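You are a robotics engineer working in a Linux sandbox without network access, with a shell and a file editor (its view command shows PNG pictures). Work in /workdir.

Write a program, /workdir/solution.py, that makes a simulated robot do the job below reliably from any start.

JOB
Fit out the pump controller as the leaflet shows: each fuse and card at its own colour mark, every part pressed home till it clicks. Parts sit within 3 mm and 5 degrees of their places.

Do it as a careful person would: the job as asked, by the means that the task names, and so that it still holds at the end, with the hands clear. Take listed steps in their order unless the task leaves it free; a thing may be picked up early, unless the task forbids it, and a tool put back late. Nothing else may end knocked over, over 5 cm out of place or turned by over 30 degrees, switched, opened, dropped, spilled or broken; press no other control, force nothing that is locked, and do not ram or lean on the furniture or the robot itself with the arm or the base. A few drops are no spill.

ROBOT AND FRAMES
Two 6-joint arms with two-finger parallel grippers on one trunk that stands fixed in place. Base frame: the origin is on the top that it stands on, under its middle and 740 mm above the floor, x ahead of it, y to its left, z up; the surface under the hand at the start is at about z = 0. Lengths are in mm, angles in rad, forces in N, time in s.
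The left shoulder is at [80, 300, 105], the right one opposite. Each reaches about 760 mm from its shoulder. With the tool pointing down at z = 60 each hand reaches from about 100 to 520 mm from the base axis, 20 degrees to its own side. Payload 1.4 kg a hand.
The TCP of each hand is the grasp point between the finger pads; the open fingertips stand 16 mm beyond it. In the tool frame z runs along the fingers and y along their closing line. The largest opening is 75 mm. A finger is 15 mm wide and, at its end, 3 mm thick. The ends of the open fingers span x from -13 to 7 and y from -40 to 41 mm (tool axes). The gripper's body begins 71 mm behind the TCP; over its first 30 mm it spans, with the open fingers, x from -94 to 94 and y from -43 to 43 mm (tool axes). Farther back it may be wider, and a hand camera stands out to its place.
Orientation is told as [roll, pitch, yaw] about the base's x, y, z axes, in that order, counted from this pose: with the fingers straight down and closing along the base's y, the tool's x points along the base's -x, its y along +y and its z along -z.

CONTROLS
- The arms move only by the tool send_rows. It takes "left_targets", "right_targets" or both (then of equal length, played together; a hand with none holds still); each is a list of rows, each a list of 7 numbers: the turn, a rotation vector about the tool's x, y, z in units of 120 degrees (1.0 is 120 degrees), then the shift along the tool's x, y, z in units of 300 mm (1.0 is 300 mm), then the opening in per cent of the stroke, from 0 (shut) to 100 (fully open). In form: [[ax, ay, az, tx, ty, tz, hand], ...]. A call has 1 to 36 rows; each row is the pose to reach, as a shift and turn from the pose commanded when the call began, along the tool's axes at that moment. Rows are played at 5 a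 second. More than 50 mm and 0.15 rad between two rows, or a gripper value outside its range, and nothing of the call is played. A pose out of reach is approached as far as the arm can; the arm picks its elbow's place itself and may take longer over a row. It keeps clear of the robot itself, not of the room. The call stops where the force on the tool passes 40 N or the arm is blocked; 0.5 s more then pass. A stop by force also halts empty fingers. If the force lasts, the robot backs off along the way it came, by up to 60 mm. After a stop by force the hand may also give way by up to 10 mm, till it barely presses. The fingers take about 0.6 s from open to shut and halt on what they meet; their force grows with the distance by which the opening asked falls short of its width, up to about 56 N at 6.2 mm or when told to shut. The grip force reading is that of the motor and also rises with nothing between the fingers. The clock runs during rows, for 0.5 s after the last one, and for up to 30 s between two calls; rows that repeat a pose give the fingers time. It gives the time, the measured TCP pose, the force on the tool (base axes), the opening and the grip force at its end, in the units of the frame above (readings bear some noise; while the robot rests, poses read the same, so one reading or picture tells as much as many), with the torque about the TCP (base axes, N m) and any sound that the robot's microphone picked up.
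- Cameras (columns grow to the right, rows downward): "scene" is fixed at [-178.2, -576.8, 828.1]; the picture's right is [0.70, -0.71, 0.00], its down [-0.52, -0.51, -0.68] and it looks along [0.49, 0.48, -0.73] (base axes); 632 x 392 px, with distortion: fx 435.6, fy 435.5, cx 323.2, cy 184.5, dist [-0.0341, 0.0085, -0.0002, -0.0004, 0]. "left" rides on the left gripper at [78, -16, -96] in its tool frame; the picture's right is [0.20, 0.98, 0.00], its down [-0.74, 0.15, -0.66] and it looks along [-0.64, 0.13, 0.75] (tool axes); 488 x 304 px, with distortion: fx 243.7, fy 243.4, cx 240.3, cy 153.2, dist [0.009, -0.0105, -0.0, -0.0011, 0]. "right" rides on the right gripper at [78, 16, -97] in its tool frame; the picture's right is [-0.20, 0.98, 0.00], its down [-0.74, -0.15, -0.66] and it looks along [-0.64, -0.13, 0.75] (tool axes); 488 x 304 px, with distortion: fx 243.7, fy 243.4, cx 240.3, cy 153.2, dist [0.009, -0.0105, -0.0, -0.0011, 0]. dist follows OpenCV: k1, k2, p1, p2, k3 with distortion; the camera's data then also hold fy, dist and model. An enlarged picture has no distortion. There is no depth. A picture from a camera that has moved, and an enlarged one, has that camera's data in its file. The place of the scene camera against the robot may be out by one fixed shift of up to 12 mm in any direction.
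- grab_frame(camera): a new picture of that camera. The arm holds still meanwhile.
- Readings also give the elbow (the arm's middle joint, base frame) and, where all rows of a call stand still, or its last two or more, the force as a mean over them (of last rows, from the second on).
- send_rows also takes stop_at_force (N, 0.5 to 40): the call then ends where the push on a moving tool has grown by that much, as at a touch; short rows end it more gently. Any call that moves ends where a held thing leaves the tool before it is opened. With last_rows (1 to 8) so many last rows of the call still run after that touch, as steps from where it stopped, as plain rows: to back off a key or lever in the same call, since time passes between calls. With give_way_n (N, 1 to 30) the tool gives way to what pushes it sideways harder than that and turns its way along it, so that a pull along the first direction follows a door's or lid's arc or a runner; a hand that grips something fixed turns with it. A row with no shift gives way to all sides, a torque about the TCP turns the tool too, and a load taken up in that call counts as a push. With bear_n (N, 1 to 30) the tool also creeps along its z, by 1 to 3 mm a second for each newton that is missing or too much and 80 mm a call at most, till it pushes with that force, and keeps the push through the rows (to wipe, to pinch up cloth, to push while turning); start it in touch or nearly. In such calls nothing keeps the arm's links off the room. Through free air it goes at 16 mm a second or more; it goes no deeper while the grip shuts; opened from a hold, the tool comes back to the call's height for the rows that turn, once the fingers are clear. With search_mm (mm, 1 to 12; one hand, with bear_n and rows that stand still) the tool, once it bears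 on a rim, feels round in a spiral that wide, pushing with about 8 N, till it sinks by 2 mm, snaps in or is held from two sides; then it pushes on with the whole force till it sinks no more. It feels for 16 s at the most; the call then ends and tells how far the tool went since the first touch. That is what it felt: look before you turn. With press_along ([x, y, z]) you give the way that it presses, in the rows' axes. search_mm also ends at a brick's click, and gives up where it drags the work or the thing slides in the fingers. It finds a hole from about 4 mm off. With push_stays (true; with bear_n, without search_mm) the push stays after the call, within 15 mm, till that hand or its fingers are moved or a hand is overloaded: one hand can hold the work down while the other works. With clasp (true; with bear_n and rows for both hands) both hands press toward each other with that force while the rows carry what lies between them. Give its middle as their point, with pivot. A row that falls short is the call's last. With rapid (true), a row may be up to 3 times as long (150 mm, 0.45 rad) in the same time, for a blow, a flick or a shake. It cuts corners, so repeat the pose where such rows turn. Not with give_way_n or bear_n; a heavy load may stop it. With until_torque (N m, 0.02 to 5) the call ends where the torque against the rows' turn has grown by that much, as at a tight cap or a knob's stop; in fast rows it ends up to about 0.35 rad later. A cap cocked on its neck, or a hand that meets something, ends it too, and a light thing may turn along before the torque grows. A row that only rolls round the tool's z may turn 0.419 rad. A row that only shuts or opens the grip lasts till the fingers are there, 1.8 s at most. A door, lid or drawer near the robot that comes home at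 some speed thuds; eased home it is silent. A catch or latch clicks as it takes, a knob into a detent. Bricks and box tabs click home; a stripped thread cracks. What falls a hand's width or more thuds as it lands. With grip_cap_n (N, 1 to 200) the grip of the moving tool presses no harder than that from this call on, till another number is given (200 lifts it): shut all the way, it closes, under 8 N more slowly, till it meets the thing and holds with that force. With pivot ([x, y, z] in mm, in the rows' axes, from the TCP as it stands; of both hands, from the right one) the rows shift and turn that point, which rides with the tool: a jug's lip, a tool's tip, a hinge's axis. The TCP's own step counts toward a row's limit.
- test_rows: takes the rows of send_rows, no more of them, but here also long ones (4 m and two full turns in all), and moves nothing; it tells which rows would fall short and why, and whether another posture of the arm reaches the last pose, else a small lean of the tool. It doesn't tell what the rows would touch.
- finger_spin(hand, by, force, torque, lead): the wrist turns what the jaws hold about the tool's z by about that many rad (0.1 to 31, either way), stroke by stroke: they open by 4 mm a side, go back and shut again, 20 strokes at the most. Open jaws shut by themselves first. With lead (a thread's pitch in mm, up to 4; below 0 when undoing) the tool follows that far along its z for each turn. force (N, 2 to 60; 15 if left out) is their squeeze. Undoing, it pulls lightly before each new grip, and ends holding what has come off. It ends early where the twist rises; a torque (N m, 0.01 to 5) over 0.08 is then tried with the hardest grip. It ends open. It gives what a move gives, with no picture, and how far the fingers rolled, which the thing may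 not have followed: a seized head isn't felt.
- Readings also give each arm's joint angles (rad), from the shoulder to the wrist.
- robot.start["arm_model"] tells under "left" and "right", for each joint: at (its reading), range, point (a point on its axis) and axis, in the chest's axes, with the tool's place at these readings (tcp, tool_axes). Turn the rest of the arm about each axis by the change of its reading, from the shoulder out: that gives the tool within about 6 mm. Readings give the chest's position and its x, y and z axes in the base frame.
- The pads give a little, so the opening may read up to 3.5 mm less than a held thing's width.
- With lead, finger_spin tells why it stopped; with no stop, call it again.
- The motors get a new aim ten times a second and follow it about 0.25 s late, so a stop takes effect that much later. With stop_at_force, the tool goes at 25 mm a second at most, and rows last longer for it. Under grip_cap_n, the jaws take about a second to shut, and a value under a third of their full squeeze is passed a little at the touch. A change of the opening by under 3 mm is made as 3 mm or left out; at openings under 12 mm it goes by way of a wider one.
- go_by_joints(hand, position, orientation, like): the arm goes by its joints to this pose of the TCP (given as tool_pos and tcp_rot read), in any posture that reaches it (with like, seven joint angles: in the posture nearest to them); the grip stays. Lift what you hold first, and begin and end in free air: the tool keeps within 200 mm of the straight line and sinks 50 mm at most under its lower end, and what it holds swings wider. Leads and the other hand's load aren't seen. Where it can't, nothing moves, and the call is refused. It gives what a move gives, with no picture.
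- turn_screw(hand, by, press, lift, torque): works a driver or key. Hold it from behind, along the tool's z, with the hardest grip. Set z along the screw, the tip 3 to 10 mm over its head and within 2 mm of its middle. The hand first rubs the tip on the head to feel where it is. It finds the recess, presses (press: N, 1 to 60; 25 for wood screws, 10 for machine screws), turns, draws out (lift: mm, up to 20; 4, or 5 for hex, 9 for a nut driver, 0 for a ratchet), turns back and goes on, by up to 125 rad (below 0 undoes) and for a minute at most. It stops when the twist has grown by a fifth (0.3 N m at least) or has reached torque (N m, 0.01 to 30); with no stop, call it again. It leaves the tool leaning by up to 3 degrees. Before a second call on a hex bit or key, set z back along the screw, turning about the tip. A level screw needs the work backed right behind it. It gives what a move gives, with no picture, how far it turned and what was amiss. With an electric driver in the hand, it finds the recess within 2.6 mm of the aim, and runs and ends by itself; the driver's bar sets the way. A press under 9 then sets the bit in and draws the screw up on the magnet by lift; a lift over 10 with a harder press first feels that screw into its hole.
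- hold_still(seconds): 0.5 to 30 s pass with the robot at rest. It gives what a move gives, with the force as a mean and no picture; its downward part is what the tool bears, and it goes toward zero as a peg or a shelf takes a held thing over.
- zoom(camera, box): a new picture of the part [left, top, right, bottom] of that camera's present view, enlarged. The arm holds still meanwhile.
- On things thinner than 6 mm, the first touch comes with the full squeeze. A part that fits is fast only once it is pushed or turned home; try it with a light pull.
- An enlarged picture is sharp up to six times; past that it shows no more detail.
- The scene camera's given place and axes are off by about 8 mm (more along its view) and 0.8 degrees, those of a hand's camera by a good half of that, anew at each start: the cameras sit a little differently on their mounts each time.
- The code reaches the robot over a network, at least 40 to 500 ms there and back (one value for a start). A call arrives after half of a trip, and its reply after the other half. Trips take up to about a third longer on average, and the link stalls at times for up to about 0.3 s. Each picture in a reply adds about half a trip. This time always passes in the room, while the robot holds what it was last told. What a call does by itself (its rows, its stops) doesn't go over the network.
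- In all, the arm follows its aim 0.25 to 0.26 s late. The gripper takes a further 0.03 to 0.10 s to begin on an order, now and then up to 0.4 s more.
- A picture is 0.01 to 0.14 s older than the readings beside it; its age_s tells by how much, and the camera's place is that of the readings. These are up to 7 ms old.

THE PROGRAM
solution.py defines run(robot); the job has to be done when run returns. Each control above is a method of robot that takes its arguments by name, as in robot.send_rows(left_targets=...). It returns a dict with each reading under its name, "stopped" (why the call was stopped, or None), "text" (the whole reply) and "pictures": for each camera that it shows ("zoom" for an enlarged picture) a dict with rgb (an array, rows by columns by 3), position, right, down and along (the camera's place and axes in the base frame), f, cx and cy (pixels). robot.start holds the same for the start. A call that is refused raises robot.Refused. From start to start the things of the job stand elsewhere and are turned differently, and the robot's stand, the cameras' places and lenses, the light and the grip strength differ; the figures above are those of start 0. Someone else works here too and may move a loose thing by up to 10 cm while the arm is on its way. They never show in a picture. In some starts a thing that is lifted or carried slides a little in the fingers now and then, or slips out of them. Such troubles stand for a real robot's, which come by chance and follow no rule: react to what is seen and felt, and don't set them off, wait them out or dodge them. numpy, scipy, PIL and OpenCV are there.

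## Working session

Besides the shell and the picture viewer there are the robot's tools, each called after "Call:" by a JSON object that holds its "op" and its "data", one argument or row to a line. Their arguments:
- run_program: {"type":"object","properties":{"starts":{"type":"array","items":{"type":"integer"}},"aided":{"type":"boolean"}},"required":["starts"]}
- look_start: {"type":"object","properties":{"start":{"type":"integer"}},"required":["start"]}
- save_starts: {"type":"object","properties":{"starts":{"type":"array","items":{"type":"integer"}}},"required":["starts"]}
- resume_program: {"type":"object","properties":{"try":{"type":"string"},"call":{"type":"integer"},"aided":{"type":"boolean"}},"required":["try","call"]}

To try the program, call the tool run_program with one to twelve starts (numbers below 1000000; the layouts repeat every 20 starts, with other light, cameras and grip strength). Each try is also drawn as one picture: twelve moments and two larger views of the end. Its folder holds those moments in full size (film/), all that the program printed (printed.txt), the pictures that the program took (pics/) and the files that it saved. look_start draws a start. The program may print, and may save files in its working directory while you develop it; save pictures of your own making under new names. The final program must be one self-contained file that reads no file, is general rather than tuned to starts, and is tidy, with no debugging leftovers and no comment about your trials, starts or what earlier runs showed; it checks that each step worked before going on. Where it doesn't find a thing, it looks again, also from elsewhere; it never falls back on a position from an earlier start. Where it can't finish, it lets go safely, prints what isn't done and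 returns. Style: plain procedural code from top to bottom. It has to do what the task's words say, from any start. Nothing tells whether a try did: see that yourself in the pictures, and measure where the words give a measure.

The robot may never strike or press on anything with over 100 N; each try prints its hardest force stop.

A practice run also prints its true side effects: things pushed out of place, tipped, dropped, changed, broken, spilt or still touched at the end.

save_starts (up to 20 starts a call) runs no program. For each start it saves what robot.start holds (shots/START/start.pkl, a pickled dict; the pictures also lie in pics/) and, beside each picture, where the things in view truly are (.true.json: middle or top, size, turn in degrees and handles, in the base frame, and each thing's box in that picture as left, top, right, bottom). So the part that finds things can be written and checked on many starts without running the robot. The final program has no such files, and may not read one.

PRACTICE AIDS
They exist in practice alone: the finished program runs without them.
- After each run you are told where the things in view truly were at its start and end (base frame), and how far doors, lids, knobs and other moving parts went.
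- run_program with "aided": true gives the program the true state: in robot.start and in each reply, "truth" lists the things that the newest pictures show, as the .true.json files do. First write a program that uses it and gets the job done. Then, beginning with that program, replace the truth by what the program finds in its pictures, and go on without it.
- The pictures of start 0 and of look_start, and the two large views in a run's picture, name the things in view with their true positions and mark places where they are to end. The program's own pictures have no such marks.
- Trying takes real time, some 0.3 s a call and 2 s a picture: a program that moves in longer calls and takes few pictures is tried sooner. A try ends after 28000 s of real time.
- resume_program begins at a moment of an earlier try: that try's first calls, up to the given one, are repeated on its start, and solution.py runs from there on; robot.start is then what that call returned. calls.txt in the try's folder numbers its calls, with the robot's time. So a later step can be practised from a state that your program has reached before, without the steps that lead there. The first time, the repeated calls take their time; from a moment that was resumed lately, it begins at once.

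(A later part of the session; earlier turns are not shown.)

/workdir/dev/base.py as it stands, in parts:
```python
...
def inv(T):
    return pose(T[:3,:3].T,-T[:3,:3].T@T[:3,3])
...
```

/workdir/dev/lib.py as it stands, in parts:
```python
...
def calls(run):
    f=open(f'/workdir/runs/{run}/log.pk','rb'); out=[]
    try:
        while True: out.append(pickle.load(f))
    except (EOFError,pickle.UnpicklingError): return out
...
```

```bash
cd /workdir/dev; cat > tr.py <<'E'
exec(open('/workdir/dev/lib.py').read())
c=calls(sys.argv[1])[1:]; a,b=float(sys.argv[2]),float(sys.argv[3]); t=0; out=[]
for n,k,r in c:
    t=r.get('time_s',t)
    if a<=t<=b:
        if 'bear_n' in k: out.append('PUSH\n')
        for x in r.get('truth',[]):
            if sys.argv[4] in x['name'] and n=='zoom': out.append('%s%s y%d t%d;'%(k['camera'][0],[int(v) for v in x['centre']],x['yaw'],x['tilt']))
print(' '.join(out))
E
python tr.py 018_start40 1210 1353 green; python tr.py 018_start40 1990 2010 green; python tr.py 018_start47 790 945 green;  python tr.py 018_start47 1240 1260 green; dev=1; grep -n " land " ../runs/018_start47/notes.txt | awk '$3>796 && $3<830' | cut -c1-100
```

```text
l[332, -172, 42] y90 t0; r[332, -172, 42] y90 t0; r[332, -172, 42] y90 t0; l[332, -173, 41] y90 t0; l[332, -172, 41] y90 t0; l[332, -173, 41] y90 t0; PUSH
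 l[332, -171, 45] y90 t3; l[331, -175, 46] y90 t7; r[331, -175, 46] y90 t7; l[333, -174, 43] y90 t6; l[333, -174, 41] y90 t7; l[333, -174, 41] y90 t6; l[333, -173, 41] y90 t6; PUSH
 l[332, -171, 44] y90 t10; l[334, -173, 45] y90 t5; r[334, -173, 45] y90 t5; l[332, -173, 40] y90 t3; l[332, -173, 40] y90 t3; l[332, -171, 40] y90 t2; l[332, -171, 40] y90 t2; PUSH
 l[331, -171, 44] y91 t4; l[330, -174, 45] y90 t4; r[330, -174, 45] y90 t4; l[333, -172, 42] y90 t2; l[332, -172, 40] y90 t2; PUSH
 l[332, -172, 45] y90 t6; l[333, -171, 41] y90 t0; r[333, -171, 41] y90 t0; l[332, -172, 41] y90 t0; l[332, -172, 40] y90 t0; PUSH
 l[332, -173, 46] y91 t2; l[335, -174, 41] y90 t1; r[335, -174, 41] y90 t1; l[332, -173, 41] y90 t0; l[332, -173, 40] y90 t1; PUSH
 l[331, -172, 44] y90 t4; l[333, -172, 42] y90 t1; r[333, -172, 42] y90 t1; l[332, -173, 41] y90 t1; PUSH

l[333, -175, 45] y90 t1; r[333, -174, 41] y90 t1; r[333, -174, 41] y90 t1; PUSH
 r[333, -174, 33] y90 t1; r[333, -174, 33] y90 t1; r[333, -174, 33] y90 t1;
l[329, -172, 48] y90 t1; l[329, -172, 48] y90 t1; l[331, -174, 45] y90 t1; r[331, -174, 45] y90 t1; l[332, -172, 40] y90 t0; PUSH
 l[331, -173, 45] y90 t3; l[333, -171, 44] y90 t1; r[333, -171, 44] y90 t1; l[332, -173, 41] y90 t0; l[332, -173, 41] y90 t0; l[332, -173, 40] y90 t0; l[332, -173, 40] y90 t0; l[332, -172, 40] y90 t0; PUSH
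 l[331, -172, 45] y90 t3; l[332, -173, 46] y90 t1; r[332, -173, 46] y90 t1; l[332, -172, 41] y90 t0; PUSH
 l[331, -173, 44] y90 t2; l[332, -173, 48] y90 t1; r[332, -173, 48] y90 t1; l[332, -173, 41] y90 t1; l[332, -173, 40] y90 t1; l[332, -172, 40] y90 t0; PUSH
 l[332, -173, 45] y90 t3; l[332, -173, 46] y90 t1; r[332, -173, 46] y90 t1; l[332, -174, 40] y90 t0; l[332, -174, 40] y90 t0; l[332, -174, 40] y90 t0; l[332, -173, 41] y90 t0; PUSH
 l[332, -173, 47] y90 t1; l[330, -175, 45] y90 t1; r[330, -175, 45] y90 t1; l[332, -174, 41] y90 t0; l[332, -173, 40] y90 t0; l[334, -172, 40] y90 t1; l[332, -172, 41] y90 t0; l[332, -173, 40] y90 t0; PUSH
 l[332, -173, 45] y90 t3; l[333, -173, 44] y90 t1; r[333, -173, 44] y90 t1; l[332, -172, 41] y90 t0; PUSH

l[332, -174, 44] y90 t1; r[333, -174, 41] y90 t1; r[334, -173, 40] y90 t1; r[333, -174, 40] y90 t1; PUSH
 r[333, -174, 34] y90 t1; r[333, -174, 34] y90 t1; r[333, -174, 34] y90 t1;
386: 466  799.1 p164 land 0.70 [-0.65 -1.26  5.14] 1.42
387: 467  801.0 p164 land 0.70 [ 0.22 -1.22  2.61] 1.25
388: 468  802.8 p164 land 0.70 [ 0.25  0.58 -0.03] 0.64
390: 469  802.8 p165 land 0 [0.03 0.05 0.72] 0.07
397: 478  813.8 p168 land 0.70 [ 0.98 -0.56  1.47] 1.16
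399: 479  813.8 p169 land 0 [-0.01 -0.8   1.06] 0.80
400: 480  815.9 p169 land 0.70 [-0.87 -0.91  0.67] 1.28
402: 481  815.9 p170 land 0 [-0.09 -0.82  0.93] 0.83
403: 482  818.0 p170 land 0.70 [ 0.37 -0.71  0.83] 0.80
405: 483  818.0 p171 land 0 [-0.12 -0.99  0.81] 1.00
406: 484  820.1 p171 land 0.70 [ 0.37 -1.02  1.02] 1.10
408: 485  820.1 p172 land 0 [-0.1  -0.94  0.69] 0.95
409: 486  822.1 p172 land 0.70 [-0.84 -0.29  0.46] 0.89
411: 487  822.1 p173 land 0 [-0.11  0.1   0.51] 0.15
```

```bash
cd /workdir/dev; cat > mv.py <<'E'
exec(open('/workdir/dev/lib.py').read())
for run_ in sys.argv[1:]:
    c=calls(run_)[1:]; t=0; last={}; out=[]
    names=set()
    for n,k,r in c:
        t=r.get('time_s',t)
        for x in r.get('truth',[]):
            names.add(x['name'])
            if x['name'] in('converter module','wireless module','red blade fuse') and 30<x['centre'][2]<38 and x['tilt']<5:
                v=[int(v) for v in x['centre']]+[int(x['yaw'])]
                if last.get(x['name'])!=v: out.append('%d:%s%s'%(t,x['name'][0],','.join(map(str,v))))
                last[x['name']]=v
    print(run_,' '.join(out))
print(names)
E
python mv.py 018_start40 018_start47 018_start48 018_start45
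```

```text
018_start40 447:c384,-20,35,-91 469:c384,-20,35,-90 472:c384,-20,34,-90 1313:c384,-21,34,-90 1352:c385,-21,34,-90 1462:r332,-65,33,-90 1679:r332,-65,34,-90 1696:r332,-65,33,-90 1697:r332,-65,34,-90 1832:r333,-65,34,-90 1893:r333,-66,34,-90 1919:c385,-22,34,-90 2524:r332,-66,36,-90 2531:c385,-21,34,-90 2531:r333,-66,34,-90 2568:c385,-22,34,-90 2577:c385,-21,34,-90 2579:r333,-65,34,-90 2580:r332,-65,36,-90 2588:r332,-65,37,-90 2590:c384,-21,36,-90 2590:r332,-65,35,-90 2594:c385,-21,34,-90 2594:r333,-65,34,-90
018_start47 211:w280,-18,32,-90 268:c384,-20,34,-90 712:r332,-64,33,90 898:r332,-65,33,90 917:w280,-19,32,-90 942:c384,-21,34,-90 1120:c385,-21,34,-90 1131:r333,-65,33,90 1733:w280,-20,32,-90 1733:r333,-66,33,90 1737:w281,-20,32,-90 1794:c385,-22,34,-90
018_start48 312:w280,-18,32,-90 365:c384,-20,35,-90 530:r332,-64,37,-89 533:r332,-64,33,-89 536:r332,-64,33,-90 741:c384,-21,35,-90 741:w280,-19,32,-90 741:r332,-65,33,-90 1690:w281,-19,32,-90 1690:r333,-65,33,-90 1950:r333,-66,33,-90
018_start45 285:w280,32,32,-90 327:c384,30,34,-90 791:r332,-14,33,90 1551:w281,32,32,-90 1577:c385,29,34,-90 1577:r333,-15,33,90 1578:c384,29,34,-90 1578:r332,-15,33,90 1606:c385,29,34,-90 1606:w281,31,32,-90 1606:r333,-15,33,90 1619:c384,29,36,-90 1619:w281,31,33,-90 1619:r332,-15,35,90 1620:w280,32,34,-90 1623:c383,28,36,-91 1623:w279,31,33,-91 1623:r331,-15,35,89 1645:w280,31,33,-91 1683:w279,31,33,-91 1683:r331,-16,35,89 1708:c383,28,35,-91 1708:w280,31,33,-91 1710:c383,28,36,-91 1751:c383,28,35,-91 1752:c383,28,36,-91 1833:c383,28,35,-91 1841:c383,27,36,-91 1841:w279,31,33,-91 1841:r330,-16,35,89 1844:c381,25,36,-92 1844:w278,30,33,-92 1844:r328,-17,35,88 1845:w277,31,37,-92 1848:w279,32,37,-91 1851:w279,31,35,-91 1854:w279,31,36,-91 1857:w279,31,35,-91 1860:c383,28,36,-91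 1860:w280,31,33,-91 1860:r331,-16,35,89 1868:c383,28,35,-91 1872:c384,28,35,-91 1873:c383,28,36,-91 1924:c383,28,35,-91 1925:c383,28,36,-91 2042:c383,28,35,-91
{'processor module', 'terminal plug', 'cube relay', 'finned cooler', 'wireless module', 'green blade fuse', 'yellow blade fuse', 'red output card', 'converter module', 'blue blade fuse', 'red blade fuse'}
```

```bash
cd /workdir; sed -n 1,215p src/i_look.py
```

```text
# ---------------------------------------------------------------- taking pictures

HAND_PICTURE = np.array([488.0, 304.0])
LINK_MASKS = (solid(block("hidden", 0, 0, 88, 214, 0, 8) + block("hidden", 4, 0, 100, 90, 0, 140)),
              solid(block("hidden", 132, 0, 360, 104, -50, 50)), solid(block("hidden", 126, 0, 350, 104, -50, 105)),
              solid([("hidden", (-115, -50, -290), (0, 50, -81))]), solid([("hidden", HAND_BOXES[2, 0], HAND_BOXES[2, 1])]))
STAND_MASK = solid(block("hidden", -15, 20, 120, 120, 0, 90))


def view_of(picture):
    image = cv2.GaussianBlur(picture["rgb"].astype(np.float32) / 255, (0, 0), 0.7)
    return dict(rgb=picture["rgb"], image=image, f=picture["f"], c=np.array([picture["cx"], picture["cy"]]))


def set_camera(view, camera):
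    view.update(camera=camera, up=camera[2, :3])


def robot_masks(job, arm, margin, bare=None):
    """The robot's own body, as it may show in this arm's camera; one arm's hand may be left bare."""
    things = [(STAND_MASK, arm["stand"])]
    for each in job["arms"].values():
        base, T = base_pose(each, each["state"]), tool_pose(each)
        q = each["q"] + each["state"][6:12]
        points = linkage(q)[0]
        things += [(LINK_MASKS[0], each["stand"] @ each["foot"])]
        things += [(hand_mask(round(each["width"] * 2) / 2, margin if each is arm else 4), T)] * (each is not bare)
        things += [(LINK_MASKS[i], base @ pose(spun(2, q[0]) @ spun(1, q[1:i + 1].sum()), points[i])) for i in (1, 2)[:2 - (each is arm)]]
        things += [(mask, T) for mask in LINK_MASKS[3:] if each is not arm]
    return things


def part_pose(job, part):
    for arm in job["arms"].values():
        if arm["part"] is part:
            return tool_pose(arm) @ arm["in_hand"]
    return part["T"]


def other_parts(job, *but):
    return [(part["model"], part_pose(job, part)) for part in job["parts"] if part["T"] is not None and all(part is not each for each in but)]


def finger_line(view, T, width):
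    """Points on the fingers' contours that the hand's camera sees."""
    eye, points, ways = inverse(T)[:3, 3], [], []
    z = -FINGER_DEPTH[:8]
    back, front, thick = finger_section(z)
    for side in (-1, 1):
        runs = [np.c_[front, side * (width / 2 + thick), z][1:], np.array([(7, side * (width / 2 + y), 16) for y in (0.3, 1.4)])]
        if width > 10 and width / 2 - side * eye[1] > 8:
            runs.append(np.c_[np.r_[5, back], side * (width / 2 + 2.33 * np.maximum(-np.r_[16, z], 0) / 34), np.r_[16, z]][::-1])
        for run in runs:
            for a, b in zip(run, run[1:]):
                points += [a + (b - a) * share for share in (0.15, 0.38, 0.62, 0.85)]
                ways += [unit(b - a) * side] * 4
    points = np.array(points)
    pixels = project(view, apply(T, points))
    across = unit(project(view, apply(T, points + 0.1 * np.array(ways))) - pixels)[:, ::-1] * (1, -1)
    return dict(points=points, pixels=pixels, across=across, change=np.full(points.shape, 0.35))


def measure_mount(job, arm):
    """Find where the camera sits on the hand, from the fingertips at three openings."""
    shots = []
    for opening in (75, 42, 15):
        send(job, arm, [np.eye(4)] * 3, opening)
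        shots.append((picture_of(job, arm, np.array([245, 138]), np.array([250, 156])), arm["width"]))

    def seen(state):
        return inverse(mount_pose(arm, state))

    anchor, H = sensitivity(arm, seen, TIP)
    offsets, contrast = np.array(list(itertools.product(np.arange(-14, 14.1, 1.4), repeat=3))), 0
    for view, width in shots:
        contour = finger_line(view, anchor, width)
        light = np.log(cv2.GaussianBlur(view["image"], (0, 0), 1.5).max(2) + 0.05)
        pixels = project(view, apply(anchor, contour["points"] + offsets[:, None]))
        step = sample(light, pixels + contour["across"] * 4) - sample(light, pixels - contour["across"] * 4)
        contrast = contrast + np.clip(step, -0.5, 0.5).sum((1, 2))
    T, prior = anchor @ shift(offsets[contrast.argmax()]), np.linalg.inv(H @ arm["doubt"] @ H.T)
    for reach in (6, 4, 3, 2, 2):
        contours = [finger_line(view, T, width) for view, width in shots]
        rows = np.concatenate([edge_rows(view, T, contour, TIP) for (view, _), contour in zip(shots, contours)])
        offset, clear = np.concatenate([match_edges(view, contour, reach) for (view, _), contour in zip(shots, contours)], 1)
        step, info = robust_step(rows, offset, clear ** 2, reach, prior, departure(anchor, T, TIP))
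        T = nudge(T, step, TIP)
    support = np.mean(clear * np.exp(-0.5 * (offset - rows @ step) ** 2))
    note("mount", arm["name"], support, departure(anchor, T, TIP))
    if support > 0.35:
        learn(arm, seen, TIP, dict(T=T, info=info))
    return support > 0.35


def locate(job, arm, view):
    """Fit the kit to a picture and teach the arm's filter with it."""
    def seen(state):
        return inverse(tool_pose(arm, state=state) @ mount_pose(arm, state))

    forget(arm)
    pivot = apply(tool_pose(arm), TIP)
    anchor, H = sensitivity(arm, seen, pivot)
    doubt = H @ arm["doubt"] @ H.T
    set_camera(view, inverse(anchor))
    others = placed(robot_masks(job, arm, 1.5) + other_parts(job), view["camera"])
    blur = view["f"] * (np.sqrt(np.trace(doubt[:3, :3])) + np.sqrt(np.trace(doubt[3:, 3:])) / 200)
    T, reach = anchor, int(np.clip(2 * blur, 3, 12))
    if blur > 6 and view["f"] < 300:
        T = inverse(best_turn(view, [(KIT, anchor)] + others, min(13, 2 * blur / view["f"] / DEG))) @ anchor
    reaches = [r for r in (12, 9, 6, 4) if r <= reach] + [3, 2, 2]
    fit = fit_edges([(view, np.eye(4), others)], KIT, T, np.linalg.inv(doubt), reaches, pivot, anchor)
    step = departure(anchor, fit["T"], pivot)
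    good = fit["support"] > 0.36 and fit["count"] > (25 if arm["fixes"] else 300) and step @ np.linalg.solve(doubt, step) < 150
    note("fix", arm["name"], good, fit["support"], fit["count"], blur, step[:3] / DEG, step[3:])
    if good:
        learn(arm, seen, pivot, fit)
        arm.update(fixes=arm["fixes"] + 1, misses=0)
    elif fit["count"] > 200:
        arm["misses"] += 1
        arm["doubt"] = arm["doubt"] + np.diag(KIT_SLIP ** 2) * (4 ** min(arm["misses"] - 1, 3) - 1)
    set_camera(view, inverse(seen(arm["state"])))
    return good


def balance(arm, view, things):
    """Take the camera's colour cast out of a picture; the mat tells the cast."""
    if len(arm["hues"]) < 9 and view["fixed"]:
        pixels = pixel_grid(view, 9)
        pixels = pixels[cast(view, placed(things, view["camera"]), pixels)["colour"] == MAT]
        if len(pixels) > 100:
            hue = np.median(sample(view["image"], pixels[:, None])[:, 0], 0) / ALBEDO[MAT]
            arm["hues"].append(hue / hue.mean())
    if arm["hues"]:
        view["image"] = view["image"] / np.median(arm["hues"], 0).astype(np.float32)


def picture_of(job, arm, middle=HAND_PICTURE / 2, size=HAND_PICTURE):
    return view_of(job["robot"].zoom(camera=arm["name"], box=np.r_[middle - size / 2, middle + size / 2].tolist())["pictures"]["zoom"])


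def glance(job, arm, place=None, span=None, fix=True):
    """A picture by a hand's camera, whole or enlarged round a place; the kit in it tells the arm where it is."""
    size, middle = HAND_PICTURE, HAND_PICTURE / 2
    if place is not None:
        lens, spot = job["lenses"][arm["name"]], apply(inverse(tool_pose(arm) @ mount_pose(arm)), place)
        size = HAND_PICTURE * np.clip(span * lens["f"] / max(spot[2], 30) / HAND_PICTURE[1], 1 / 6, 1)
        middle = np.clip(project(lens, spot), size / 2, HAND_PICTURE - size / 2)
    view = picture_of(job, arm, middle, size)
    view["fixed"] = fix and (locate(job, arm, view) or place is not None and locate(job, arm, picture_of(job, arm)))
    set_camera(view, tool_pose(arm) @ mount_pose(arm))
    return view


def photograph(job, arm, place=None, span=None, subjects=(), fix=True):
    """A picture that is ready for finding parts in it. If the other hand holds the subject, its fingers ride with that."""
    view, other = glance(job, arm, place, span, fix), other_arm(job, arm)
    holder = other if any(other["part"] is part for part in subjects) else None
    view["robot"] = robot_masks(job, arm, 1.5 if place is None else 0.6, holder)
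    view["things"] = [(KIT, np.eye(4))] + view["robot"] + other_parts(job, *subjects)
    view["riders"] = [(hand_mask(round(holder["width"] * 2) / 2, 0.6), inverse(holder["in_hand"]))] if holder else []
    balance(arm, view, view["things"])
    background(view, view["things"], [(hand_mask(round(holder["width"]), 5), tool_pose(holder))] if holder else [])
    return view


def find_kit(start):
    """The robot's frame in the kit's frame, roughly, from the scene camera."""
    picture = start["pictures"]["scene"]
    camera = camera_pose(picture)
    K = np.array([[picture["f"], 0, picture["cx"]], [0, picture.get("fy", picture["f"]), picture["cy"]], [0, 0, 1]])
    image = cv2.undistort(picture["rgb"], K, np.array(picture.get("dist", np.zeros(5)), float))
    view = view_of(dict(picture, rgb=image))
    x, y = np.meshgrid(np.arange(-116, 206, 8.0), np.arange(-380, 381, 8.0))
    above = dict(f=2000.0, c=np.zeros(2), up=-EZ)
    hit = cast(above, [(KIT, pose(DOWN, (0, 0, 2000)))], np.c_[-x.ravel(), y.ravel()])
    points, wanted = np.c_[x.ravel(), y.ravel(), 2000 - hit["depth"]], tones(shaded(above, hit))
    tone = tones(cv2.GaussianBlur(view["image"], (0, 0), 1.0))
    tone -= np.median(tone.reshape(-1, 3), 0) - tones(ALBEDO[TABLE] * 0.85)
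    best = np.array([330.0, 0, 0])
    for spans, counts, skip in (((80, 440, 0.2), (9, 45, 5), 5), ((14, 14, 0.06), (8, 8, 7), 1)):
        places = best + np.array(list(itertools.product(*map(np.linspace, np.negative(spans), spans, counts))))
        kits = inverse(camera) @ np.array([pose(turn(yaw * EZ), (a, b, 0)) for a, b, yaw in places])
        seen = sample(tone, project(view, apply(kits, points[::skip])))
        bare = np.exp(-0.5 * ((seen - tones(ALBEDO[TABLE]))[..., :2] ** 2).sum(2))
        best = places[(np.exp(-0.25 * ((seen - wanted[::skip]) ** 2).sum(2)) - bare).sum(1).argmax()]
    return inverse(pose(turn(best[2] * EZ), (best[0], best[1], 0)))


def in_sight(job, arm, cameras, points):
    """For each camera pose and point: pixels per mm on the bench there, or 0 where the shut fingers or the frame hide it."""
    lens = job["lenses"][arm["name"]]
    local = apply(inverse(cameras), points)
    u, v = np.moveaxis(project(lens, local), -1, 0)
    tip = project(lens, apply(inverse(mount_pose(arm)), TIP))
    free = (u > 25) & (u < 463) & (v > 22) & (v < 250) & (v < tip[1] - 25 + 1.1 * np.abs(u - tip[0])) & (local[..., 2] > 60)
    distance = np.linalg.norm(local, axis=-1)
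    return free * lens["f"] / distance * (cameras[..., 2, 3, None] / distance) ** 1.5


def lookouts(job, arm, count, heights):
    """Random postures from which the camera looks down on the bench."""
    chance = job["chance"]
    q = chance.uniform((-1.5, -2.5, 0.6, 0.2, -1.1, -1.95), (1.5, -0.6, 2.5, 1.72, 1.1, 1.95), (count, 6))
    T = tool_pose(arm, q)
    cameras = T @ mount_pose(arm)
    keep = (cameras[:, 2, 3] > heights[0]) & (cameras[:, 2, 3] < heights[1]) & (cameras[:, 2, 2] < -0.7)
    keep[keep] = lowest_point(arm, T[keep]) > TRAVEL_HEIGHT + (10 if arm["fixes"] else 40)
    other = other_arm(job, arm)
    keep[keep] = np.minimum(room_gap(arm, q[keep]), arms_gap(arm, q[keep], other, tucked(0.3 * SIDES[other["name"]])) - 40) > 25
    return q[keep], cameras[keep]


def first_fix(job, arm):
    """Look at the backplane till the arm knows where it is."""
    board = np.array(list(itertools.product(range(-90, 91, 30), range(-240, 241, 40), [20])), float)
```

```bash
cd /workdir; grep -n "^def " src/c_vision.py src/a_geom.py src/e_find.py | cut -d: -f3- ; sed -n '/^def solid/,/^def /p;/^def outline/,/^def /p;/^def fit_pose/,/^def /p' src/*.py
```

```text
def solid(rows):
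def project(view, points):
def cast(view, scene, pixels):
def shaded(view, hit):
def outline(view, scene, index, spacing):
def sample(image, pixels):
def match_edges(view, line, reach):
def edge_rows(view, T, line, pivot):
def nudge(T, step, pivot):
def departure(anchor, T, pivot):
def robust_step(rows, offsets, weights, reach, prior, drift):
def staged(model, T, others):
def fit_edges(shots, model, T, prior, reaches, pivot, anchor=None, spacing=7):
def pixel_grid(view, step):
def tones(colours):
def best_turn(view, scene, spread):
def tone_model(colour):
def likelihood(tone, colour):
def odds(tone, known, colour):
def placed(things, camera):
def background(view, things, fingers=()):
def turn(vector):
def turn_vector(matrix):
def pose(rotation=np.eye(3), place=(0, 0, 0)):
def shift(x, y=None, z=None):
def inverse(T):
def apply(T, points):
def about(point, vector):
def unit(v):
def gap(A, B, point=np.zeros(3)):
def some(table, chosen):
def sphere(count):
def facing(direction):
def pooled(image, factor):
def templates(name):
def evidence(view, colours):
def rough_poses(view, name, place, count):
def information(angle, distance):
def shots_of(views, model, T):
def appraise(shots, model, T):
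def ground(points):
def lowered(model, T, eye):
def refine(views, model, T, reaches=(0.8, 0.5, 0.3)):
def plausibility(model, T):
def ranked(model, fits):
def identify(views, name, place, count=6):
def weigh(views, name, place, known):
def edge_maps(view, blur):
def scan(shot, model, anchor, doubt, count):
def track(view, model, T, doubt):
def solid(rows):
    lo = np.array([row[1] for row in rows], float)
    hi = np.array([row[2] for row in rows], float)
    corners = lo[:, None] + CORNERS * (hi - lo)[:, None]
    hard = (hi - lo).min(1) > 0.2
    ends = corners[:, EDGES].reshape(-1, 2, 3)
    owner = np.repeat(np.arange(len(rows)), 12)
    thin = (hi - lo).argmin(1)[owner]
    keep = hard[owner] | (np.tile(CORNERS[EDGES].min(1), (len(rows), 1))[np.arange(len(owner)), thin] == 1)
    return dict(lo=lo, hi=hi, corners=corners, hard=hard, ends=ends[keep], owner=owner[keep],
                colour=np.array([list(COLOURS).index(row[0]) for row in rows]),
                middle=(lo.min(0) + hi.max(0)) / 2, size=hi.max(0) - lo.min(0))


def project(view, points):
def outline(view, scene, index, spacing):
    """Points on the visible edges of one thing, with the colours that are expected on either side."""
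    model, T = scene[index]
    ends = apply(T, model["ends"])
    a, b = ends[:, 0], ends[:, 1]
    height, width = view["rgb"].shape[:2]
    t0, t1 = np.zeros(len(a)), np.ones(len(a))
    for side in ((view["f"], 0, view["c"][0] - 3), (-view["f"], 0, width - 4 - view["c"][0]),
                 (0, view["f"], view["c"][1] - 3), (0, -view["f"], height - 4 - view["c"][1])):
        da, db = a @ side, b @ side
        cut = da / (da - db + 1e-9)
        t0 = np.where(da < 0, np.maximum(t0, np.where(db < 0, 2, cut)), t0)
        t1 = np.where(db < 0, np.minimum(t1, cut), t1)
    a, b = a + (b - a) * t0[:, None], a + (b - a) * t1[:, None]
    run = project(view, b) - project(view, a)
    length = np.where(t1 > t0, np.linalg.norm(run, axis=1), 0)
    count = np.where(length > 3, np.maximum(length // spacing, 1), 0).astype(int)
    edge = np.repeat(np.arange(len(a)), count)
    part = (np.arange(len(edge)) - (np.cumsum(count) - count)[edge] + 0.5) / count[edge]
    part = part * a[edge, 2] / (part * a[edge, 2] + (1 - part) * b[edge, 2])
    points = a[edge] + (b - a)[edge] * part[:, None]
    pixels, across = project(view, points), unit(run)[edge][:, ::-1] * (1, -1)
    hit = cast(view, scene, np.r_[pixels - across * 1.2, pixels + across * 1.2])
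    n = len(edge)
    own = ((hit["thing"] == index) & (hit["box"] == np.tile(model["owner"][edge], 2))).reshape(2, n)
    offset = (hit["depth"].reshape(2, n) - points[:, 2]) / (points[:, 2] / view["f"])
    colour, normal = hit["colour"].reshape(2, n), hit["normal"].reshape(2, n, 3)
    crease = (normal[0] * normal[1]).sum(1) < 0.9
    keep = (own & (np.abs(offset) < 6)).any(0) & (offset > -6).all(0) & ((colour[0] != colour[1]) | crease)
    keep &= (colour != HIDDEN).all(0)
    expected = np.diff(shaded(view, hit).reshape(2, n, 3), axis=0)[0] * ~FICKLE[colour].any(0)[:, None]
    return dict(points=apply(inverse(T), points[keep]), pixels=pixels[keep], across=across[keep], change=expected[keep])


def sample(image, pixels):
```

```bash
cd /workdir/dev; python - <<'E'
exec(open('lib.py').read())
for run_,t in (('018_start41',1753.2),('018_start48',1690.2),('018_start47',1737.2)):
    for n,k,r in calls(run_)[1:]:
        if r.get('time_s')==t and n=='send_rows': print(run_,r['left_tool_pos'],r['left_tcp_rot'],r['left_elbow'],r['right_tool_pos'],r['right_tcp_rot'],r['right_elbow'],r['right_joint angles'])
E
cd ..; cat > solution.py <<'E'
import numpy as np
from scipy.spatial.transform import Rotation as R
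DOWN=np.diag([-1.,1,-1])
def P(p,e):
    T=np.eye(4); T[:3,:3]=R.from_euler('xyz',e).as_matrix()@DOWN; T[:3,3]=p; return T
def run(robot):
    s=robot.start; T0=P(s['left_tool_pos'],s['left_tcp_rot'])
    for p,e in POSES:
        for d in (0,20,40,60,80,100,130):
            T=np.linalg.inv(T0)@P(np.array(p)-[0,0,d],e)
            M=np.linalg.inv(T0)@P(np.array(p)+[0,0,30],e)
            rows=[[*(R.from_matrix(X[:3,:3]).as_rotvec()/np.radians(120)),*(X[:3,3]/300),50] for X in (M,T)]
            print(p,d,robot.test_rows(left_targets=rows)['text'][:170].replace('\n',' '))
E
```

```text
018_start41 [381.7, -35.2, 62.2] [-0.03, -0.308, 0.007] [188.0, 165.1, 310.0] [382.8, -103.4, 100.7] [0.897, -0.313, 0.14] [148.0, -282.1, 359.9] [0.195, 0.269, 0.0, 1.855, 0.641, 0.693, 0.084]
018_start48 [374.9, -108.1, 60.1] [-0.124, -0.586, 0.122] [164.0, 140.7, 307.2] [359.7, -207.5, 143.2] [0.773, -0.438, 0.312] [130.9, -304.8, 364.0] [-0.066, 0.197, 0.0, 1.695, 1.213, 0.705, -0.541]
018_start47 [381.8, -65.1, 54.2] [-0.081, -0.319, 0.028] [190.9, 152.0, 299.8] [317.0, -144.1, 161.3] [0.799, -0.072, -0.41] [15.1, -306.0, 361.1] [0.133, -0.25, 0.0, 2.128, 0.728, 0.942, 0.691]
```

```bash
cd /workdir; wc -l src/*; cat build.py; cat dev/hooks.py; ls runs 2>/dev/null | tail -3; ls
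```

```text
    62 src/a_geom.py
    87 src/b_kit.py
   274 src/c_vision.py
    73 src/d_parts.py
   277 src/e_find.py
   148 src/f_arm.py
   180 src/g_space.py
   106 src/h_move.py
   322 src/i_look.py
    95 src/j_grasp.py
   185 src/k_survey.py
   195 src/l_plan.py
   236 src/m_work.py
   158 src/n_seat.py
    77 src/z_main.py
  2475 total
import sys,glob,re
main=sys.argv[1] if len(sys.argv)>1 else None
files=sorted(f for f in glob.glob('/workdir/src/*.py') )
s='\n\n'.join(open(f).read() for f in files)
if main=='final':
    s=re.sub(r'(?m)^ *(note|snap)\(.*\n','',s)
else:
    s='import os\nos.environ["OPENBLAS_NUM_THREADS"]=os.environ["OMP_NUM_THREADS"]="1"\n'+s
    for m in sys.argv[1:]: s+='\n\n'+open(m).read()
    s+=open('/workdir/dev/hooks.py').read()
open('/workdir/solution.py','w').write(s); compile(s,'solution.py','exec'); print(len(s.splitlines()),'lines')


# ---- development hooks
import pickle, time, sys, os, traceback, resource
np.set_printoptions(precision=2, suppress=True, linewidth=200)
_LOG = dict(calls=0, t=0.0, file=None, pics=0, truth={}, wall=time.time())


def note(*items):
    if _LOG["file"] is None:
        _LOG["file"] = open("notes.txt", "w") if "/runs/" in os.getcwd() or os.environ.get("NOTEFILE") or not os.getcwd().startswith("/workdir/dev") else sys.stdout
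    print("%4d %6.1f p%d" % (_LOG["calls"], _LOG["t"], _LOG["pics"]), *["%.2f" % x if isinstance(x, (float, np.floating)) else x for x in items], file=_LOG["file"], flush=True)


class Logged:
    def __init__(self, robot):
        self.robot, self.start, self.Refused = robot, robot.start, robot.Refused
        self.file = open("log.pk", "wb")
        pickle.dump(robot.start, self.file)

    def __getattr__(self, name):
        def call(**k):
            if _LOG["t"] > _LOG.get("limit", 3000):
                raise TimeoutError("dev limit")
            r = getattr(self.robot, name)(**k)
            _LOG["calls"] += 1
            _LOG["t"] = r.get("time_s", _LOG["t"])
            _LOG["pics"] += name == "zoom"
            for t in r.get("truth", []):
                _LOG["truth"][t["name"], tuple(t["centre"])] = t
            pickle.dump((name, k, {a: b for a, b in r.items() if a != "pictures"}), self.file)
            self.file.flush()
            if r.get("stopped") and "stop_at_force" not in k:
                note("STOPPED", r["stopped"][:110])
            if r.get("heard"):
                note("HEARD", r["heard"])
            for key in r:
                if "leant" in key or "out of reach" in key:
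                    note("WARN", key)
            return r
        return call


def keep(name, thing):
    pickle.dump(thing, open(name + ".pk", "wb"))


def slim(view):
    out = {k: v for k, v in view.items() if k in ("rgb", "f", "c", "camera", "up", "fixed", "riders")}
    out["gain"] = view["image"].mean((0, 1)) / (view["rgb"].mean((0, 1)) / 255)
    out["robot"] = [({k: m[k] for k in ("lo", "hi", "colour")}, T) for m, T in view["robot"]]
    out["n"] = _LOG["pics"]
    return out


def snap(tag, view, model, T):
    local = inverse(view["camera"]) @ T
    im = view["rgb"].copy()
    for u, v in outline(view, staged(dict(model, riders=view["riders"]), local, placed(view["things"], view["camera"])), 0, 5)["pixels"]:
        cv2.circle(im, (int(u + .5), int(v + .5)), 1, (255, 255, 0), -1)
    os.makedirs("snaps", exist_ok=True)
    cv2.imwrite("snaps/%03d_%s.jpg" % (_LOG["pics"], tag), im[..., ::-1])
    with open("views.pk", "ab") as f:
        out = slim(view); out["rgb"] = cv2.imencode(".png", out["rgb"])[1]
        pickle.dump((tag, next(k for k in MODELS if MODELS[k] is model), T, out, [(next(k for k in MODELS if MODELS[k] is m), P) for m, P in view["things"] if "kind" in m]), f)


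_run = run


def run(robot):
    try:
        _run(Logged(robot))
    except TimeoutError:
        note("time limit")
    except Exception:
        note(traceback.format_exc())
        print(traceback.format_exc()[-600:])
    note("cpu", time.process_time(), "wall", time.time() - _LOG["wall"], "MB", resource.getrusage(resource.RUSAGE_SELF).ru_maxrss / 1024)
018_start47
018_start48
018_start49
build.py
dev
pics
runs
shots
solution.py
src
start0
v
```

```bash
cd /workdir; cat src/h_move.py src/n_seat.py
```

```text
# ---------------------------------------------------------------- moving

def other_arm(job, arm):
    return job["arms"]["right" if arm["name"] == "left" else "left"]


def send(job, arm, steps, opening=None, **options):
    """Play poses that are given in the tool's present axes. A part that has left the fingers counts as lost."""
    if opening is not None:
        arm["opening"] = float(np.clip(opening, 0, FULL_OPENING))
    steps = np.array(steps)
    rows = np.c_[turn_vector(steps) / (120 * DEG), steps[:, :3, 3] / 300, np.full(len(steps), arm["opening"] * 100 / FULL_OPENING)]
    try:
        reply = job["robot"].send_rows(**{arm["name"] + "_targets": rows.tolist()}, **options)
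    except job["robot"].Refused as refusal:
        note("REFUSED", refusal)
        return dict(stopped=str(refusal))
    for each in job["arms"].values():
        take_reading(each, reply)
        if each["part"] is not None and each["width"] < 0.3:
            note("LOST", each["part"]["name"], tool_pose(each)[:3, 3])
            each["part"].update(T=None, place=apply(tool_pose(each) @ each["in_hand"], each["part"]["model"]["middle"]))
            each["part"] = None
    return dict(reply, stopped=reply["stopped"] or "would meet" in reply["text"])


def set_fingers(job, arm, opening):
    send(job, arm, [np.eye(4)] * 2, opening)


def follow(job, arm, path, opening=None, pace=1.0):
    """Run through closely spaced postures, easing in and out. True if it was stopped."""
    poses = forward(path)
    steps = inverse(poses[:-1]) @ poses[1:]
    cost = np.maximum(np.linalg.norm(steps[:, :3, 3], axis=1) / 44, np.linalg.norm(turn_vector(steps), axis=1) / 0.132) / pace
    clock = np.r_[0, np.cumsum(cost + 1e-6)]
    strides = np.r_[0.5, np.ones(int(np.ceil(max(clock[-1] - 1.3, 0)))), 0.55, 0.25]
    moments = np.cumsum(strides) * clock[-1] / strides.sum()
    poses = forward(np.stack([np.interp(moments, clock, angles) for angles in path.T], 1))
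    origin = forward(arm["q"])
    for chunk in np.array_split(poses, (len(poses) - 1) // 36 + 1):
        reply = send(job, arm, inverse(origin) @ chunk, opening)
        origin = chunk[-1]
        if reply["stopped"]:
            return True
    return False


def travel(job, arm, goal, opening=None):
    """Go to a posture over everything on the bench; the other arm makes way if it has to."""
    other = other_arm(job, arm)
    for attempt in range(3):
        path = None if attempt and other["part"] is None else route(arm, other, goal)
        if path is None:
            if other["part"] is None:
                park(job, other)
            path = route(arm, other, goal)
        if path is None:
            return False
        if not follow(job, arm, path, opening) and np.abs(arm["q"] - goal).max() < 0.1:
            return True
    return False


def park(job, arm):
    for bearing in (0.3, 0, -0.3, 0.7):
        goal = tucked(bearing * SIDES[arm["name"]])
        if np.abs(goal - arm["q"]).max() < 0.05:
            return True
        path = route(arm, other_arm(job, arm), goal)
        if path is not None:
            return not follow(job, arm, path)
    return False


def line(start, end, count):
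    step = inverse(start) @ end
    spin, tip = turn_vector(step), apply(step, TIP) - TIP
    return np.array([nudge(start, np.r_[spin, tip] * share, TIP) for share in np.linspace(0, 1, count)])


def glide(job, arm, T, opening=None, pace=0.3):
    """Move the fingertips straight to a pose."""
    path = np.array([posture(arm, step) for step in line(tool_pose(arm), T, 7)])
    return follow(job, arm, np.clip(path, LOWEST - 0.012, HIGHEST + 0.012), opening, pace)


def creep(job, arm, goal, backs):
    """Come to a pose along the tool's axis in short glides, each of which mends the last. False if something is in the way."""
    for back in backs + (0, 0):
        if glide(job, arm, goal @ shift(0, 0, -back)):
            return False
        miss = departure(goal, tool_pose(arm), TIP)[3:]
        if back == 0 and np.abs(miss).max() < 1.3:
            break
    note("crept", miss)
    return np.linalg.norm(miss) < 3.5


def rise(job, arm, height):
    """Go straight up. False if something holds the hand back."""
    goal = shift(0, 0, height) @ tool_pose(arm)
    for _ in range(2):
        if not glide(job, arm, goal, pace=0.25):
            break
    return goal[2, 3] - tool_pose(arm)[2, 3] < 5 + height / 4
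# ---------------------------------------------------------------- pressing home

def pin_tips(model):
    """The outermost tips of a part's pins, in its own frame."""
    pins = model["lo"][:, 2] < -1
    low, high = model["lo"][pins].min(0), model["hi"][pins].max(0)
    return np.array([(x, y, low[2]) for x in (low[0], high[0]) for y in (low[1], high[1])])


def call_watcher(job, arm, seat):
    """Bring the other arm to where its camera sees the held part's pins from the side. True if it is there."""
    watcher, part = other_arm(job, arm), arm["part"]
    model, T, tool = part["model"], part_pose(job, part), tool_pose(arm)
    things = [(KIT, np.eye(4)), (hand_mask(round(arm["width"]), 1.0), tool), (LINK_MASKS[3], tool), (LINK_MASKS[4], tool)] + other_parts(job, part)
    own = unit((T[:3, 3] - apply(tool, arm["mount"][:3, 3])) * (1, 1, 0))
    cost = 3 * (SIGHT_LINES @ own) ** 2 - 1.5 * SIGHT_LINES[:, 2] - 7 * shown_shares(things, model, T, model["skin"])
    ways = np.array([arm["q"], posture(arm, shift(0, 0, 45) @ tool), posture(arm, shift(0, 0, -25) @ tool)])
    tried = 0
    for _, q, way in viewpoints(job, T[:3, 3], {watcher["name"]: cost})[:60]:
        hidden = np.linalg.norm(balls(arm, arm["q"])[:12] - T[:3, 3] + way * np.arange(60, 201, 20)[:, None, None], axis=2) < BALL_RADII[:12] + 10
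        if tried < 3 and not hidden.any() and path_gap(arm, dict(watcher, q=q, width=0, opening=0), ways).min() > min(8, path_gap(arm, dict(watcher, q=tucked(0)), ways).min() - 0.1):
            tried += 1
            if travel(job, watcher, q, 0):
                note("watcher", way, way @ own)
                return True
    return False


def watch(job, arm, seat):
    """Mend the held part's pose by the other hand's picture of it and its socket."""
    part = arm["part"]
    model, T = part["model"], part_pose(job, part)
    view = photograph(job, other_arm(job, arm), T[:3, 3], span_of(model) + 30, [part])
    fit = track(view, model, T, arm["hand_doubt"] + doubt_of(0.4, 0.6))
    snap("watch", view, model, fit["seen"])
    note("watched", view["fixed"], fit["support"], fit["colour"], fit["count"], departure(T, fit["T"], pin_tips(model).mean(0)) / ([DEG] * 3 + [1] * 3))
    if view["fixed"] and made_out(fit):
        arm["in_hand"] = inverse(tool_pose(arm)) @ fit["T"]


def land(job, arm, target):
    """Bring the held part down to a pose from just above, again and again till a picture shows its pins closely enough there."""
    tips = pin_tips(arm["part"]["model"])
    for count in range(10):
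        now = tool_pose(arm) @ arm["in_hand"]
        step = departure(now, target, tips.mean(0))
        aim = nudge(now, step * (1 if count == 0 or np.linalg.norm(step[3:]) > 2 else 0.65), tips.mean(0)) @ inverse(arm["in_hand"])
        path = [tool_pose(arm) @ pose(place=tool_pose(arm)[2, :3] * max(0, 5 + step[5]))] + [shift(0, 0, height) @ aim for height in (6, 5, 3, 1.3, 0)]
        if send(job, arm, inverse(forward(arm["q"])) @ forward(np.array([posture(arm, T) for T in path])))["stopped"] or arm["part"] is None:
            return False
        for slack in (0.7, 0):
            if not slack:
                glance(job, arm, target[:3, 3], 110)
            miss = apply(tool_pose(arm) @ arm["in_hand"], tips) - apply(target, tips)
            note("land", slack, miss.mean(0), np.linalg.norm(miss[:, :2], axis=1).max())
            if np.linalg.norm(miss[:, :2], axis=1).max() > 0.55 + 0.06 * count + slack or miss[:, 2].mean() > 1.8 + slack:
                break
        else:
            break
    return True


def bear_down(job, arm, force, rows=10, **options):
    """Press straight down. True if something clicked."""
    down = -tool_pose(arm)[2, :3]
    return "snap" in send(job, arm, [np.eye(4)] * rows, bear_n=force, press_along=down.tolist(), **options).get("heard", "")


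def ease_off(job, arm):
    """A touch makes the arm give up its push, so that later moves start from where it truly is."""
    down = -tool_pose(arm)[2, :3]
    return "snap" in send(job, arm, [shift(down * depth) for depth in (2, 4, 6, 8, 10)], stop_at_force=2).get("heard", "")


def seat_error(job, arm, part, seat):
    """A part's departure from its seat as a hand's camera shows it, or None if it does not show there."""
    model = part["model"]
    view = photograph(job, arm, apply(seat, model["middle"]), span_of(model) + 30, [part])
    fit = follow_part(view, model, seat @ shift(0, 0, 0.5), np.diag(np.square([2 * DEG, 2 * DEG, DEG, 0.4, 0.4, 2])), doubt_of(4, 3))
    note("seated?", part["name"], fit["support"], fit["colour"], departure(seat, fit["T"], np.zeros(3)) / ([DEG] * 3 + [1] * 3))
    return departure(seat, fit["T"], np.zeros(3)) if made_out(fit) else None


def insert(job, part, step):
    """Press the held part into its socket and let go of it. False if it is still held, or lost."""
    arm, seat, model = step["arm"], step["seat"], part["model"]
    length, watched = -model["lo"][:, 2].min(), None
    if not travel(job, arm, posture(arm, shift(0, 0, length + 18) @ seat @ inverse(arm["in_hand"]))):
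        note("no way to the seat")
        return False
    for attempt in range(7):
        planned = arm["in_hand"]
        if attempt == 0:
            glance(job, arm, seat[:3, 3], 130)
        if not look_in_hand(job, arm, 1) or gap(planned, arm["in_hand"])[1] > 12:
            return False
        glide(job, arm, shift(0, 0, length + 12) @ seat @ inverse(arm["in_hand"]))
        glide(job, arm, shift(0, 0, length + 5) @ seat @ inverse(arm["in_hand"]))
        glance(job, arm, seat[:3, 3], 110)
        if watched is None and arm["part"] is part:
            watched = call_watcher(job, arm, seat)
        if arm["part"] is None:
            return False
        if watched:
            watch(job, arm, seat)
        aside = job["chance"].uniform(-0.7, 0.7, 2) * (attempt > 2)
        if not land(job, arm, shift(*aside, length - 0.3) @ seat):
            return False
        clicked = bear_down(job, arm, 24, **({"search_mm": 3} if attempt in (2, 4, 6) else {}))
        note("PUSH", part["name"], attempt, clicked, departure(seat, tool_pose(arm) @ arm["in_hand"], np.zeros(3)) / ([DEG] * 3 + [1] * 3), aside)
        for _ in range(2):
            if not clicked and (tool_pose(arm) @ arm["in_hand"])[2, 3] - seat[2, 3] < length - 4.7:
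                clicked = bear_down(job, arm, 30, 14)
                note("HARDER", clicked, (tool_pose(arm) @ arm["in_hand"])[2, 3] - seat[2, 3])
        clicked |= ease_off(job, arm)
        height = (tool_pose(arm) @ arm["in_hand"])[2, 3] - seat[2, 3]
        note("eased", height, clicked)
        if height < (3 if clicked else 0.5):
            let_go(job, arm, LET_GO_BY)
            error = seat_error(job, arm, part, seat)
            part["home"] = clicked and error is not None and error[5] < 2.6
            part["T"] = seat if part["home"] or error is None else nudge(seat, error, np.zeros(3))
            return True
        for _ in range(3):
            height = (tool_pose(arm) @ arm["in_hand"])[2, 3] - seat[2, 3]
            if height < length + 4:
                rise(job, arm, length + 9 - height)
    return False


def stands_in(part, seat):
    """Whether a part's pins are in this socket."""
    errors = [departure(seat @ twin, part["T"], np.zeros(3)) for twin in part["model"]["twins"]]
    return any(np.linalg.norm(error[:3]) < 9 * DEG and np.linalg.norm(error[3:5]) < 2 and error[5] < -part["model"]["lo"][:, 2].min() - 1.5 for error in errors)


def press_top(job, part, seat):
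    """Press a part that stands in its socket home with the shut fingertips."""
    top = apply(seat, part["model"]["hi"][:, 2].max() * EZ)
    leans = [(0, 0)] + [(lean, way) for lean in (15, 28) for way in range(0, 360, 45)]
    tools = np.array([pose(turn(lean * DEG * turn(way * DEG * EZ) @ EX) @ turn(yaw * DEG * EZ) @ DOWN, top) @ shift(-1.5, 0, -16)
                      for lean, way in leans for yaw in range(0, 360, 30)])
    room = elbow_room(surroundings(job, part, top), shift(0, 0, -1) @ tools, np.zeros(len(tools)), np.zeros(len(tools)))
    costs = {name: reach_costs(arm, tools, shift(0, 0, 30) @ tools) + 20 * (1 + tools[:, 2, 2]) + ROOM_COST[room] for name, arm in job["arms"].items()}
    arm = job["arms"][min(costs, key=lambda name: costs[name].min())]
    tool = tools[costs[arm["name"]].argmin()]
    if not np.isfinite(costs[arm["name"]].min()) or not travel(job, arm, posture(arm, shift(0, 0, 30) @ tool), 0):
        return
    glance(job, arm, top, 130)
    for height in (16, 10, 7):
        glide(job, arm, shift(0, 0, height) @ tool)
    clicked = bear_down(job, arm, 8) | bear_down(job, arm, 28) | ease_off(job, arm)
    height = (tool_pose(arm) @ inverse(tool))[:3] @ np.r_[top, 1] - top
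    rise(job, arm, 50)
    error = seat_error(job, arm, part, seat)
    note("pressed top", clicked, height)
    part["home"] = error is not None and (error[5] < 2.6 and clicked or error[5] < 1.5 and height[2] < 1.5 and np.linalg.norm(height[:2]) < 5)
    part["T"] = seat if part["home"] or error is None else nudge(seat, error, np.zeros(3))
```

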